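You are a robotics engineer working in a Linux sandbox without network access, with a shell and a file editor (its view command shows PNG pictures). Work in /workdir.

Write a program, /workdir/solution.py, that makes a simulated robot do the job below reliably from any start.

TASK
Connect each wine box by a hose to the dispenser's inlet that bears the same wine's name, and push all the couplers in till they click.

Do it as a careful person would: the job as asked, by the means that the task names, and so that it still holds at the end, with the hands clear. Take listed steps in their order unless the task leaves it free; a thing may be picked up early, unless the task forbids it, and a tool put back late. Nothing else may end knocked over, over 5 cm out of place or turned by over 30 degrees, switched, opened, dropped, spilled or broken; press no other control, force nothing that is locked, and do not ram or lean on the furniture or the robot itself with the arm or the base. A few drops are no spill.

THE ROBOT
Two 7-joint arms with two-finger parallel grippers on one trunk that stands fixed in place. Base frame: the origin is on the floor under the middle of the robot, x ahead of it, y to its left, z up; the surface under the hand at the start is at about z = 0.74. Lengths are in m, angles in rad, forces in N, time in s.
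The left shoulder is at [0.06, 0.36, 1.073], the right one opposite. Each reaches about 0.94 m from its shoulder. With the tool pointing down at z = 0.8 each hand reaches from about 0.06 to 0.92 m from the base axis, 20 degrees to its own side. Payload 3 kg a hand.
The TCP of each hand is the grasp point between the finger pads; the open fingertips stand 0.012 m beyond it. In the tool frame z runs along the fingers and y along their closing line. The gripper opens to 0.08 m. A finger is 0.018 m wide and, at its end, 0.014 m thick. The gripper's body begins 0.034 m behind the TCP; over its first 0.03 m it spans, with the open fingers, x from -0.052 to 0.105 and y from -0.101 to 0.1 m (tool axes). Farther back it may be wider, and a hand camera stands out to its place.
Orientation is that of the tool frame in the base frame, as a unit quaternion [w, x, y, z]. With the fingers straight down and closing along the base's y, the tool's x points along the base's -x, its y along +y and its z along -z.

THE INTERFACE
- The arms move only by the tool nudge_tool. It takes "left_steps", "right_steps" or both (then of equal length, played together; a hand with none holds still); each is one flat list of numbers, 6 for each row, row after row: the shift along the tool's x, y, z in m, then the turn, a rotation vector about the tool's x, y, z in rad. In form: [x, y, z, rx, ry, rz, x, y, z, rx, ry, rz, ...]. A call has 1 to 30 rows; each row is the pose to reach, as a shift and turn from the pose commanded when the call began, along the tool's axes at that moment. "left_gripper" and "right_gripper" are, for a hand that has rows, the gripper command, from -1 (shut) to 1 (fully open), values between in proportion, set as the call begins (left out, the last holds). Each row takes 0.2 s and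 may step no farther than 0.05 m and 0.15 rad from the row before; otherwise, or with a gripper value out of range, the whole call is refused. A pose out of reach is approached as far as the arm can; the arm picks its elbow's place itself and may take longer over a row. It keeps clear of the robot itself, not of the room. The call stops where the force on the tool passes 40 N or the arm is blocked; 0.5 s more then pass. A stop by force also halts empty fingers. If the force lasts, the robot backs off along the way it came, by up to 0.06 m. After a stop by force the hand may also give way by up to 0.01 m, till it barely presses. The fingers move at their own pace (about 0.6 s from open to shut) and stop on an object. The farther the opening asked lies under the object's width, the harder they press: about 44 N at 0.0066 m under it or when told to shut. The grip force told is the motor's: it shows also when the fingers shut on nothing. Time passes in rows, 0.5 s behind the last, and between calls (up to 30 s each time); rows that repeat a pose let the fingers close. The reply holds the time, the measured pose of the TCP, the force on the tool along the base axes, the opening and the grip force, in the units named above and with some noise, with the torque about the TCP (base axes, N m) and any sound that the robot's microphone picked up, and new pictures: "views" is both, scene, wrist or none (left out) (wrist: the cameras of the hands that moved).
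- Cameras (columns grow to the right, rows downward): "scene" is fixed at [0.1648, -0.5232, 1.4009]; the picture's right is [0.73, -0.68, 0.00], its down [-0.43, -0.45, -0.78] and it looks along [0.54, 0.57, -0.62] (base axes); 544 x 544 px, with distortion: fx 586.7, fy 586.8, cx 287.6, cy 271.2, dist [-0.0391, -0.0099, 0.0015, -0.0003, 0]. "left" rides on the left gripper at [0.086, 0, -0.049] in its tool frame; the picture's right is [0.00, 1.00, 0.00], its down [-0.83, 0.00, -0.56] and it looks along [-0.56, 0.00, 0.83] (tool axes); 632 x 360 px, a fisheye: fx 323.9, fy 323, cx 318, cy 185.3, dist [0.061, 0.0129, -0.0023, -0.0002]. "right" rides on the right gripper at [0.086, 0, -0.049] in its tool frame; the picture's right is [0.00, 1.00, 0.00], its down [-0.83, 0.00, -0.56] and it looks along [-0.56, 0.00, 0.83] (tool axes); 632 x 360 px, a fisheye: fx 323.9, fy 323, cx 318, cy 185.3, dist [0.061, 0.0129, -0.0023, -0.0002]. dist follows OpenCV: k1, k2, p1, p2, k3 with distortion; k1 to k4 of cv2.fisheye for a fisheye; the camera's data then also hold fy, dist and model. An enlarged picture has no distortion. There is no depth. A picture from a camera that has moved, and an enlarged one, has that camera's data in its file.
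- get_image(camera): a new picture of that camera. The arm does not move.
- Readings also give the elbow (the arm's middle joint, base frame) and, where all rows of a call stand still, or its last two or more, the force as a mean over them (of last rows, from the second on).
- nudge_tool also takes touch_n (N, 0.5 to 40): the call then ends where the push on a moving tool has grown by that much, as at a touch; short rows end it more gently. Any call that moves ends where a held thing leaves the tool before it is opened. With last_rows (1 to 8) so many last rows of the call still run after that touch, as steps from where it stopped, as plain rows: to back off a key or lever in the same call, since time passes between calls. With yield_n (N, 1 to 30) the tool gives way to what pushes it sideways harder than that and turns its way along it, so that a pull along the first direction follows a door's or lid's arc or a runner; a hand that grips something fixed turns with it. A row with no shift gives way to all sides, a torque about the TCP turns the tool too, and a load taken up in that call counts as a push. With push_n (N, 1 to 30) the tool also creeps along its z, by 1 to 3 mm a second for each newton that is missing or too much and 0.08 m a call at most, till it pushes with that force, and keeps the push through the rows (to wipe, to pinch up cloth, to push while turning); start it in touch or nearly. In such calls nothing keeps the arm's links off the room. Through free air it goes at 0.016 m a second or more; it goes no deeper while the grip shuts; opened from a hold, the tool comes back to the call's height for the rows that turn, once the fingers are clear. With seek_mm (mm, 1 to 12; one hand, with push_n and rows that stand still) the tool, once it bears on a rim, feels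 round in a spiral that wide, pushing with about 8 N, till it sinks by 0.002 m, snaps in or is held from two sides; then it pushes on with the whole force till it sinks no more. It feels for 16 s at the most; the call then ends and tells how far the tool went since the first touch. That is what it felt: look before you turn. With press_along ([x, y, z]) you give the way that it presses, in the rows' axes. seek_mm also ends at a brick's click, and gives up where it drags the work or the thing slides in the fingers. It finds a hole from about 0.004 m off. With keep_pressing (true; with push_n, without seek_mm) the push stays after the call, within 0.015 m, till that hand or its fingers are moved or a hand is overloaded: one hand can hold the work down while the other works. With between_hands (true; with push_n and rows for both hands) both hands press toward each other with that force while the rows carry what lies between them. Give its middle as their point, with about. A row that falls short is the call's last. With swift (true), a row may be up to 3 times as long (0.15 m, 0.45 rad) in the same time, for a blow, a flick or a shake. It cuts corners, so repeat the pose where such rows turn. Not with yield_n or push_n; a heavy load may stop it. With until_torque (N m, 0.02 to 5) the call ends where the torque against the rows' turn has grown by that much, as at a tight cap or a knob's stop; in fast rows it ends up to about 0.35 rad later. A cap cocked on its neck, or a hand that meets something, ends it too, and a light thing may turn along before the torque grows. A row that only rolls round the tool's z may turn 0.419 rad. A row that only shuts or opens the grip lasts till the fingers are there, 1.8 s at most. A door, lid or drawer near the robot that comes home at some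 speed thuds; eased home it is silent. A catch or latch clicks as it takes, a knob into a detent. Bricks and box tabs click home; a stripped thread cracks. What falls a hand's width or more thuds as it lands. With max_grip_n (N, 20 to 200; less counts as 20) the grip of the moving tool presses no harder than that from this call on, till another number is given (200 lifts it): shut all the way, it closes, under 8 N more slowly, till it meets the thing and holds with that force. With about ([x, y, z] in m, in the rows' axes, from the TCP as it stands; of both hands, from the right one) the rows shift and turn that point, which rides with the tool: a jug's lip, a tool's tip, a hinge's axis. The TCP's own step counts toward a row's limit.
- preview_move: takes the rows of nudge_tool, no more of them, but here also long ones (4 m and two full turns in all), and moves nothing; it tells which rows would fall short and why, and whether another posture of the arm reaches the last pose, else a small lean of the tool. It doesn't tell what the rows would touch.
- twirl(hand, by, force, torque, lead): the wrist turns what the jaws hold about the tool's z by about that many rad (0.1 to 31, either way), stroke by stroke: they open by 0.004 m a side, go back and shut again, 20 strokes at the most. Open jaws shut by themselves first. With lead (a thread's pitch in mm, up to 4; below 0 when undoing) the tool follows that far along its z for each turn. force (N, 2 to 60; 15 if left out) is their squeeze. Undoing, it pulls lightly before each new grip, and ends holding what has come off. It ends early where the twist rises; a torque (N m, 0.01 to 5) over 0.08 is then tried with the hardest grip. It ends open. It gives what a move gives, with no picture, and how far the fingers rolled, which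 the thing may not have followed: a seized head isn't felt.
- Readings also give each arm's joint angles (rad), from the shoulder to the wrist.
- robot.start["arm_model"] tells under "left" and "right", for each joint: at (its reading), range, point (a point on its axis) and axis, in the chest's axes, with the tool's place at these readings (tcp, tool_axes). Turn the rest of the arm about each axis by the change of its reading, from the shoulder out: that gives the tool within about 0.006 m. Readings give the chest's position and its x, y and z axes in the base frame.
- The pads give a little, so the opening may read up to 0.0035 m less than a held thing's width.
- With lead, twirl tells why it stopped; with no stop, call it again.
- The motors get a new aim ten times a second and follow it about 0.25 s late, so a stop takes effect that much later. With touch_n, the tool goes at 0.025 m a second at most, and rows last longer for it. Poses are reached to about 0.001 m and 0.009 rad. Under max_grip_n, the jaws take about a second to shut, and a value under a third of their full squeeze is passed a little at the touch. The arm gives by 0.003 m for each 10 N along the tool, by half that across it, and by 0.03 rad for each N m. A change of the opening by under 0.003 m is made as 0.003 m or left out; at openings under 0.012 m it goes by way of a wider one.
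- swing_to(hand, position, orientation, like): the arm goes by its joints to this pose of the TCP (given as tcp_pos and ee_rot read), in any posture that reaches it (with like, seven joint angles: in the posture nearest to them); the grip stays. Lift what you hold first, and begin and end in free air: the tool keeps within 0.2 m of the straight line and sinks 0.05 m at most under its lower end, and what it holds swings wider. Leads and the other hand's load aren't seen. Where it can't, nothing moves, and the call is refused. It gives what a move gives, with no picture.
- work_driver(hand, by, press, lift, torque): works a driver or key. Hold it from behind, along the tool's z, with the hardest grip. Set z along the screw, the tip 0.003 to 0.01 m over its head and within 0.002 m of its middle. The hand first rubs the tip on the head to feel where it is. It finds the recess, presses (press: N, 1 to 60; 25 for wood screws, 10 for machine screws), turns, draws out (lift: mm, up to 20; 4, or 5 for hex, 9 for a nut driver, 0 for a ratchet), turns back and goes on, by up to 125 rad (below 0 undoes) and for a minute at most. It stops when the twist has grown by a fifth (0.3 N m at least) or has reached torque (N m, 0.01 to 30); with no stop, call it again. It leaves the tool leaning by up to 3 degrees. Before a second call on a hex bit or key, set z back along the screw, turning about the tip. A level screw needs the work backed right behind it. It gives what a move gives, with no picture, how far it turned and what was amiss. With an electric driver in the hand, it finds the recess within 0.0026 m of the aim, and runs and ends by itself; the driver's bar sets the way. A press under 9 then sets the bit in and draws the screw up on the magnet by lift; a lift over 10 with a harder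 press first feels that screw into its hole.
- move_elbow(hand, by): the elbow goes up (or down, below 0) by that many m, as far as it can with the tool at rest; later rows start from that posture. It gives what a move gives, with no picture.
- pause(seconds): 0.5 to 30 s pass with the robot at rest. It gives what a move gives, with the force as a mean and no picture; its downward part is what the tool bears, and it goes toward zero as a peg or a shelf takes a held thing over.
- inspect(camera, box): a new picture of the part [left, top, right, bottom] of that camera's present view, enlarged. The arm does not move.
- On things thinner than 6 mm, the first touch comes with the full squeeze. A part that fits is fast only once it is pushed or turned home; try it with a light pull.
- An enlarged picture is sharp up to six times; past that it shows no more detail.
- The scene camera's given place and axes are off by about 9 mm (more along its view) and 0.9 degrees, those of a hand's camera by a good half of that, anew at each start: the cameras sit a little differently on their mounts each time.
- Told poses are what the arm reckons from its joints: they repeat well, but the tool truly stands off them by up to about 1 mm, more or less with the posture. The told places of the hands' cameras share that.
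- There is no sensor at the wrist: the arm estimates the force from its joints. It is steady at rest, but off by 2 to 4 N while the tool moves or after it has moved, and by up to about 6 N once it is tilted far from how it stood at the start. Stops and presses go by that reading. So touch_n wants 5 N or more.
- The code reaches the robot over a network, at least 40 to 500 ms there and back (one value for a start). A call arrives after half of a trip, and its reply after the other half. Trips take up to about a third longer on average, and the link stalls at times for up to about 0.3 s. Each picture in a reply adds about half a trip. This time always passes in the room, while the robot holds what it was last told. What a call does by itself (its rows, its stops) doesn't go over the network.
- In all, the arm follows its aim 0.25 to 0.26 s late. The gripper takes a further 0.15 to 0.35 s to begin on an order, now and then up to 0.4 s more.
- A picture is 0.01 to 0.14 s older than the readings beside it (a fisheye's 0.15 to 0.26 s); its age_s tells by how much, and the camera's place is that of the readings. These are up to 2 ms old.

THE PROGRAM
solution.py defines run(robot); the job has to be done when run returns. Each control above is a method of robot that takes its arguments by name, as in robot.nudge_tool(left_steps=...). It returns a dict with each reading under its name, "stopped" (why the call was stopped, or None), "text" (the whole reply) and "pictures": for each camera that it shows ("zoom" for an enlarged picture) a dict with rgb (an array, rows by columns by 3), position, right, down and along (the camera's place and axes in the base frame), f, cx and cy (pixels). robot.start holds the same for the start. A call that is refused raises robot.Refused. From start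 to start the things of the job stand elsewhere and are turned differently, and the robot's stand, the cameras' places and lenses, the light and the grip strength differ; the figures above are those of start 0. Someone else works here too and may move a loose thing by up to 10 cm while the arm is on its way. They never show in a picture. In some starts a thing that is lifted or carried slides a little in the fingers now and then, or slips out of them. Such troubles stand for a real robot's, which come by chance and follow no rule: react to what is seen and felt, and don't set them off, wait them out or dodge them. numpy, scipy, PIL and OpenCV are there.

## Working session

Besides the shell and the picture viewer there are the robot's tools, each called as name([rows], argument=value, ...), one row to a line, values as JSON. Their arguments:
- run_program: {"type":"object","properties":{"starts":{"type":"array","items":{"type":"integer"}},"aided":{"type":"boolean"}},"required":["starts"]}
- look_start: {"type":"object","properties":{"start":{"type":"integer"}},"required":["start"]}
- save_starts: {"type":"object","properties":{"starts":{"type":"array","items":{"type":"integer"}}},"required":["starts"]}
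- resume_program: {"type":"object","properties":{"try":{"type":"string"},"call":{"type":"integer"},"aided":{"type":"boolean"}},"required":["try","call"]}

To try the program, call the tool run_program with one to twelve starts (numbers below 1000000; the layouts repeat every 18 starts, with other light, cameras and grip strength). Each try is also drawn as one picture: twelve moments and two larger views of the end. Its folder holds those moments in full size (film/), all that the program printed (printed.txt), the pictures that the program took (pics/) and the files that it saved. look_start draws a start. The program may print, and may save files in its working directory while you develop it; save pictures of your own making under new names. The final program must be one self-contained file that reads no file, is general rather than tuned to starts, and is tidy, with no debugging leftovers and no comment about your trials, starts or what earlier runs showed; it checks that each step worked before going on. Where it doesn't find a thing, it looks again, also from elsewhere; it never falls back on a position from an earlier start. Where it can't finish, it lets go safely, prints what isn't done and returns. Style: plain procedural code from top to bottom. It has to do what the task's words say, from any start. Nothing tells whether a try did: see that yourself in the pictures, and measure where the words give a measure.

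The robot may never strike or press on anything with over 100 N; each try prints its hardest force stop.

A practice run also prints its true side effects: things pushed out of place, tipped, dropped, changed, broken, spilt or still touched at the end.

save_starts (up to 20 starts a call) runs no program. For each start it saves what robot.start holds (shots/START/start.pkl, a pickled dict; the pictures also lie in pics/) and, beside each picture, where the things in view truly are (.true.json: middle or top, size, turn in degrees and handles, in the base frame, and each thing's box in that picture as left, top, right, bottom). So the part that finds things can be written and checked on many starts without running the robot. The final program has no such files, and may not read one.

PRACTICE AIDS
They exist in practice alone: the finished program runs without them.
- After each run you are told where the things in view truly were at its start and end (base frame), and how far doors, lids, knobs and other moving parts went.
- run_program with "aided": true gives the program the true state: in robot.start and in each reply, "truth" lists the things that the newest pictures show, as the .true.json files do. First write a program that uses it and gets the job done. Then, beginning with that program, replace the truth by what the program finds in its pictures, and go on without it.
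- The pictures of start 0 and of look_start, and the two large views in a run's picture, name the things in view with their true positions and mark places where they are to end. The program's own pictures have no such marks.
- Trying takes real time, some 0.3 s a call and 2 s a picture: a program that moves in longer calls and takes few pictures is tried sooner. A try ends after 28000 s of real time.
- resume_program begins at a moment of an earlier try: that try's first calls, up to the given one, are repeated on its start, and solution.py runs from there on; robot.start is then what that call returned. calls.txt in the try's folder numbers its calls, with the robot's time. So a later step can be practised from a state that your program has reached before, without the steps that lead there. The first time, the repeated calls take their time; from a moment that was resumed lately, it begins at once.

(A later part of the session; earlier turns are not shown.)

View /workdir/v/m.png

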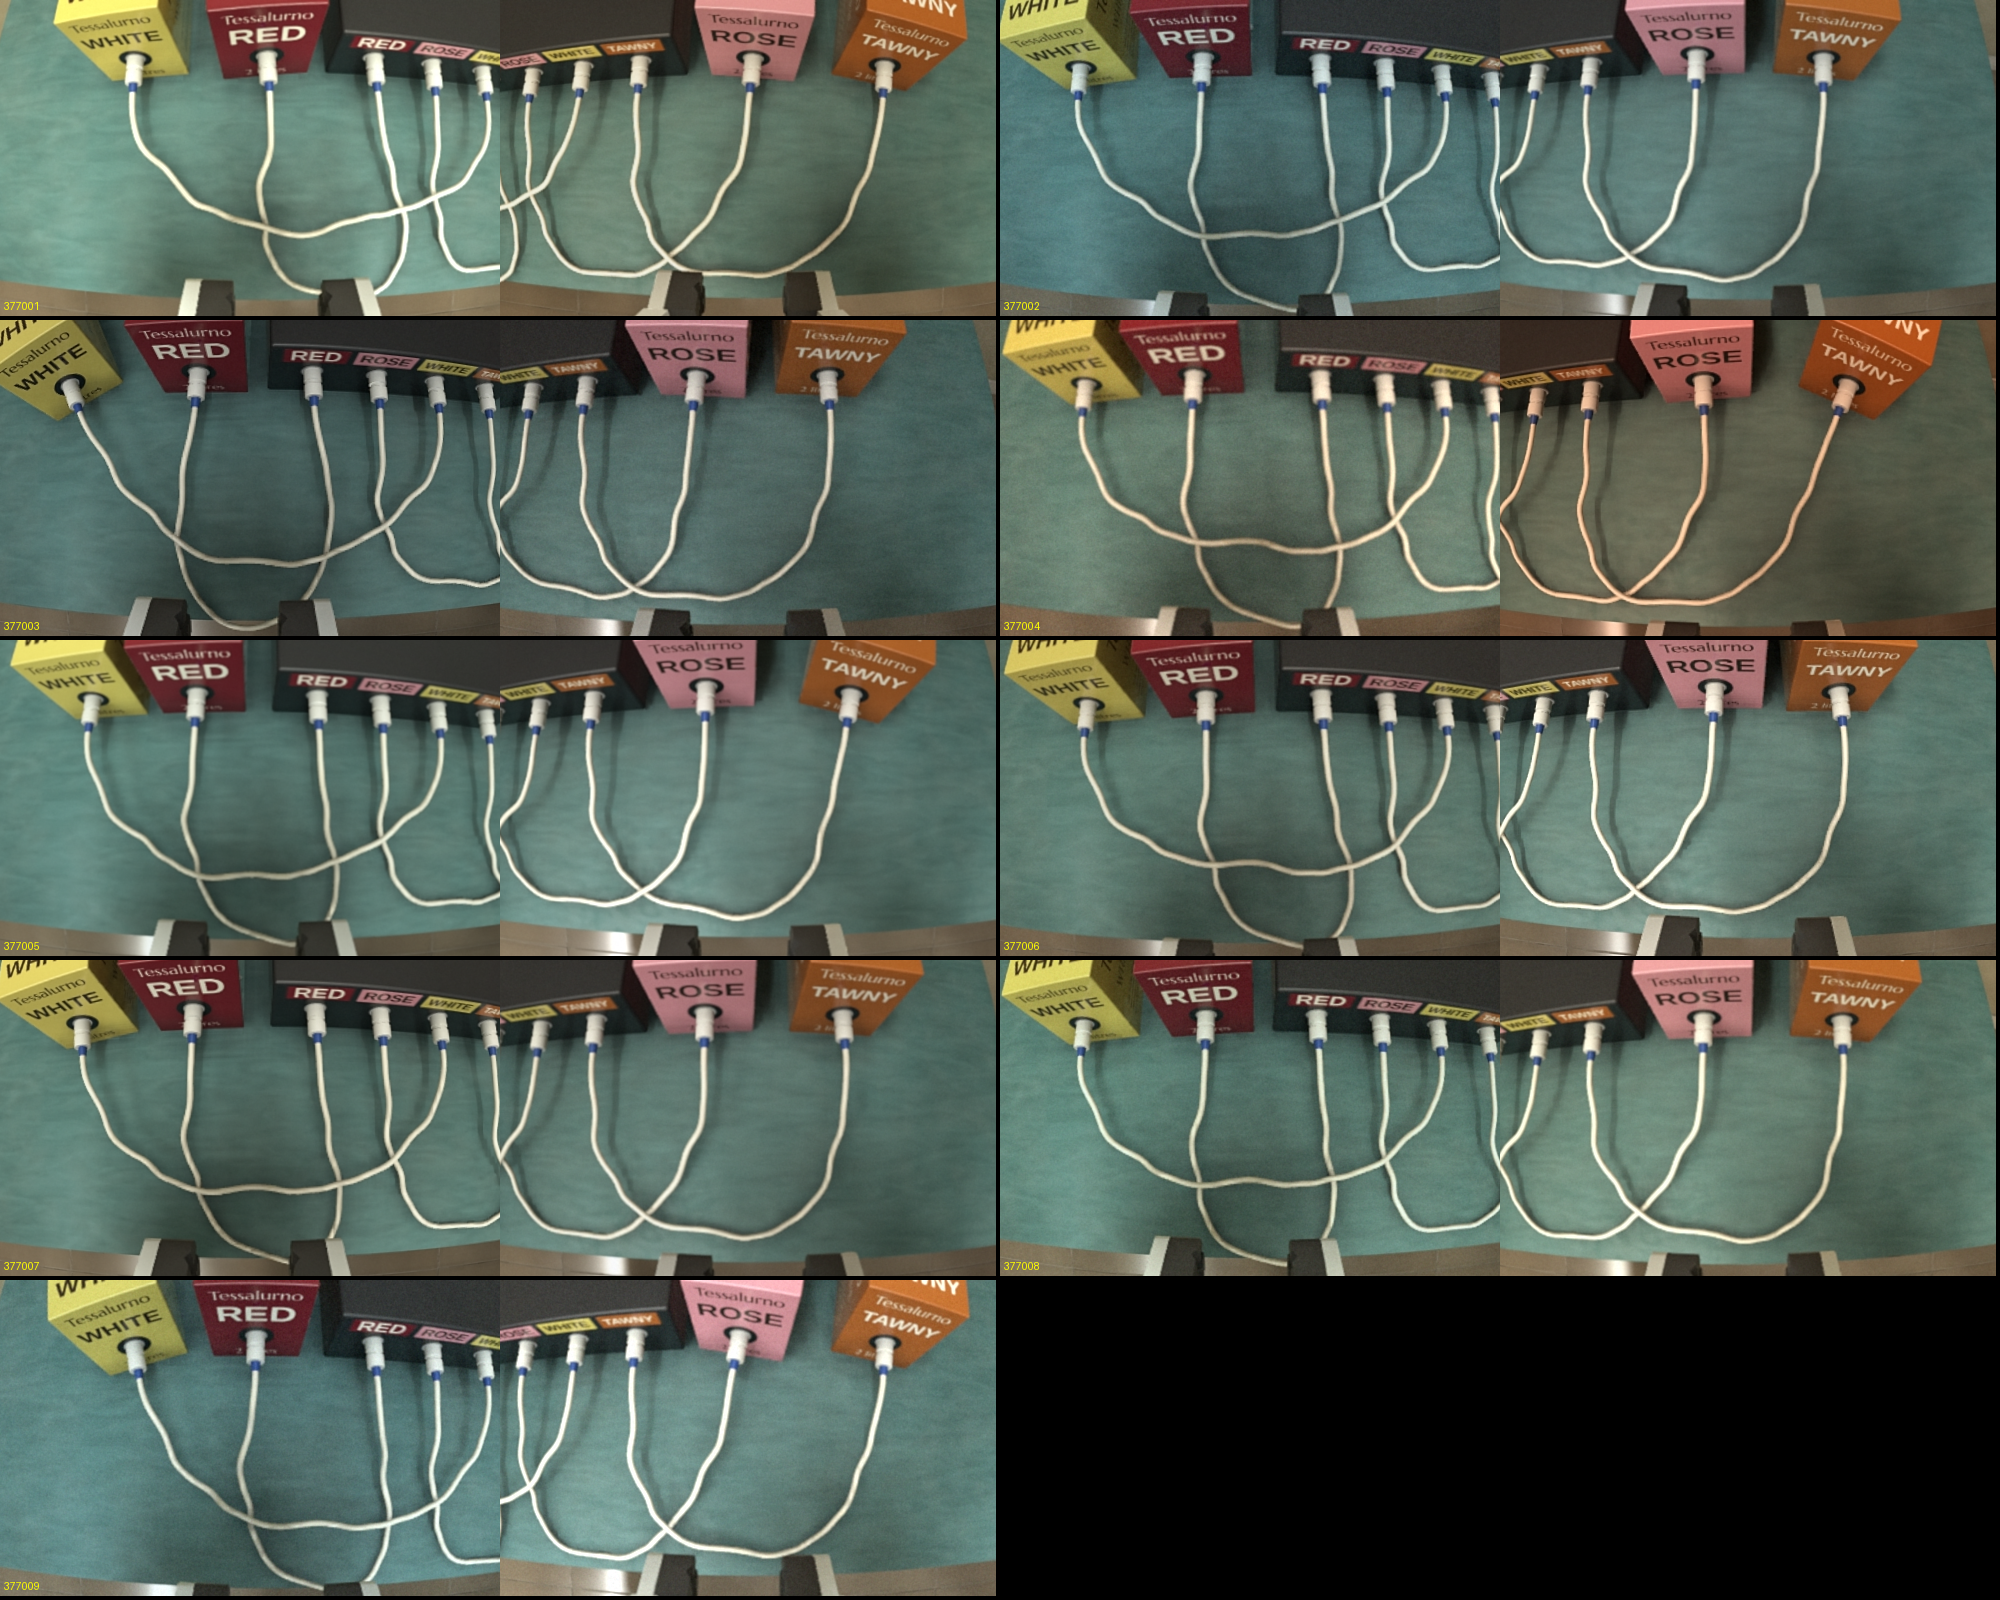

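View /workdir/v/n.png

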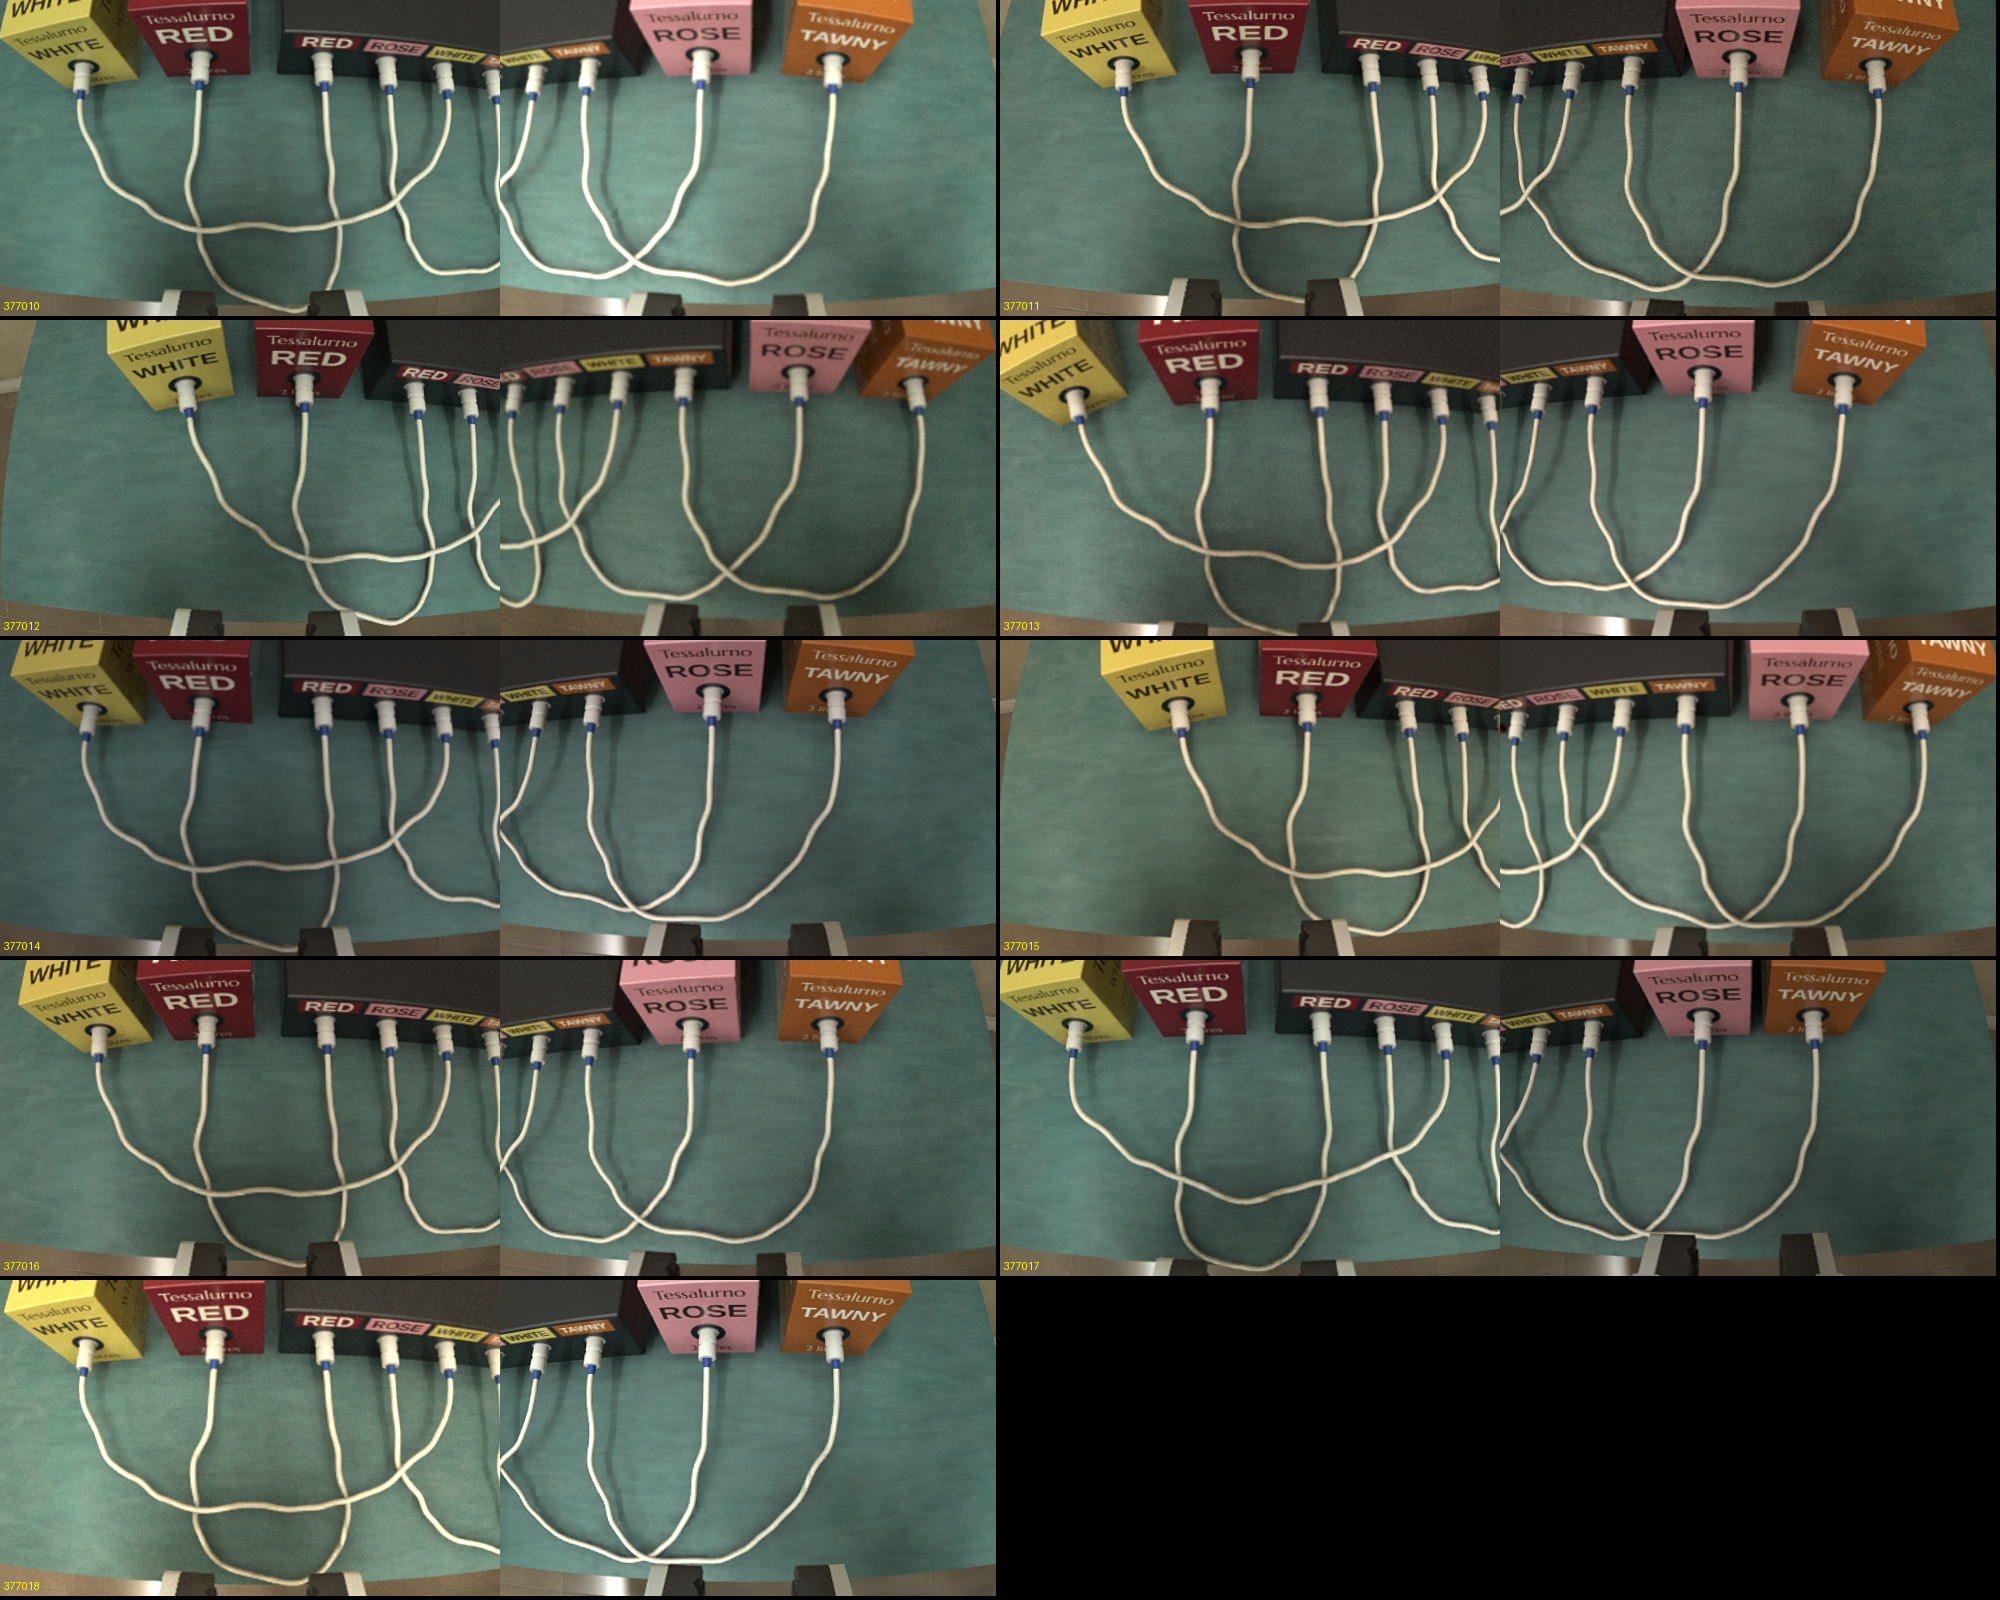

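```bash
cd /workdir && for r in runs/05[45]_start377*; do echo "${r: -6} zooms $(ls $r/pics/*zoom.png | wc -l) (24 without retries); $(cat $r/printed.txt | cut -c1-40 | tr '\n' '|')"; done; grep -n "def pair_by_name" -A22 solution.py; grep -nE "open\(|pickle|truth|#D|import os" solution.py; python3 -m py_compile solution.py && md5sum solution.py
```

```text
377001 zooms 29 (24 without retries); Done: every box is connected to its inle|
377002 zooms 26 (24 without retries); Done: every box is connected to its inle|
377003 zooms 25 (24 without retries); Done: every box is connected to its inle|
377004 zooms 26 (24 without retries); Done: every box is connected to its inle|
377005 zooms 24 (24 without retries); Done: every box is connected to its inle|
377006 zooms 29 (24 without retries); Done: every box is connected to its inle|
377007 zooms 24 (24 without retries); Done: every box is connected to its inle|
377008 zooms 24 (24 without retries); Done: every box is connected to its inle|
377009 zooms 27 (24 without retries); Done: every box is connected to its inle|
377010 zooms 24 (24 without retries); Done: every box is connected to its inle|
377011 zooms 24 (24 without retries); Done: every box is connected to its inle|
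377012 zooms 26 (24 without retries); Done: every box is connected to its inle|
377013 zooms 24 (24 without retries); Done: every box is connected to its inle|
377014 zooms 24 (24 without retries); Done: every box is connected to its inle|
377015 zooms 24 (24 without retries); Done: every box is connected to its inle|
377016 zooms 24 (24 without retries); Done: every box is connected to its inle|
377017 zooms 26 (24 without retries); Done: every box is connected to its inle|
377018 zooms 24 (24 without retries); Done: every box is connected to its inle|
293:def pair_by_name(sockets):
294-    """Each box with its inlet, under the names of the hands that plug them."""
295-    boxes, inlets = [s for s in sockets if s["box"]], [s for s in sockets if not s["box"]]
296-    likeness = np.array([[name_likeness(box, inlet) for inlet in inlets] for box in boxes])
297-    pairs = [(boxes[i], inlets[j]) for i, j in zip(*linear_sum_assignment(likeness, maximize=True))]
298-    return [dict(zip(SIDE, sorted(pair, key=lambda socket: -socket["place"][1]))) for pair in pairs]
299-
300-
301-# ---------------------------------------------------------------- couplers
302-
303-def tints(view):
304-    """How much paler, bluer and warmer than the table top each pixel is."""
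305-    red, green, blue = np.moveaxis(np.log(view["rgb"] + 8), -1, 0)
306-    image = np.dstack([red, blue - green, red - green])
307-    x, y = np.meshgrid(np.arange(0.55, 0.75, 0.005), np.arange(-0.5, 0.5, 0.005))
308-    values, inside = sample(view, np.stack([x, y, np.full_like(x, TABLE)], -1), image)
309-    return image - np.median(values[inside] if inside.any() else image.reshape(-1, 3), 0)
310-
311-
312-def on_table(poses, ahead, left):
313-    """Points at a lying coupler's height, ahead and to the left of poses [x, y, yaw]."""
314-    poses = np.asarray(poses, float)[..., None, :]
315-    points = ahead[..., None] * heading(poses[..., 2]) + left[..., None] * heading(poses[..., 2] + 90)
2d184ad366471546957088114dfe0a1e  solution.py
```

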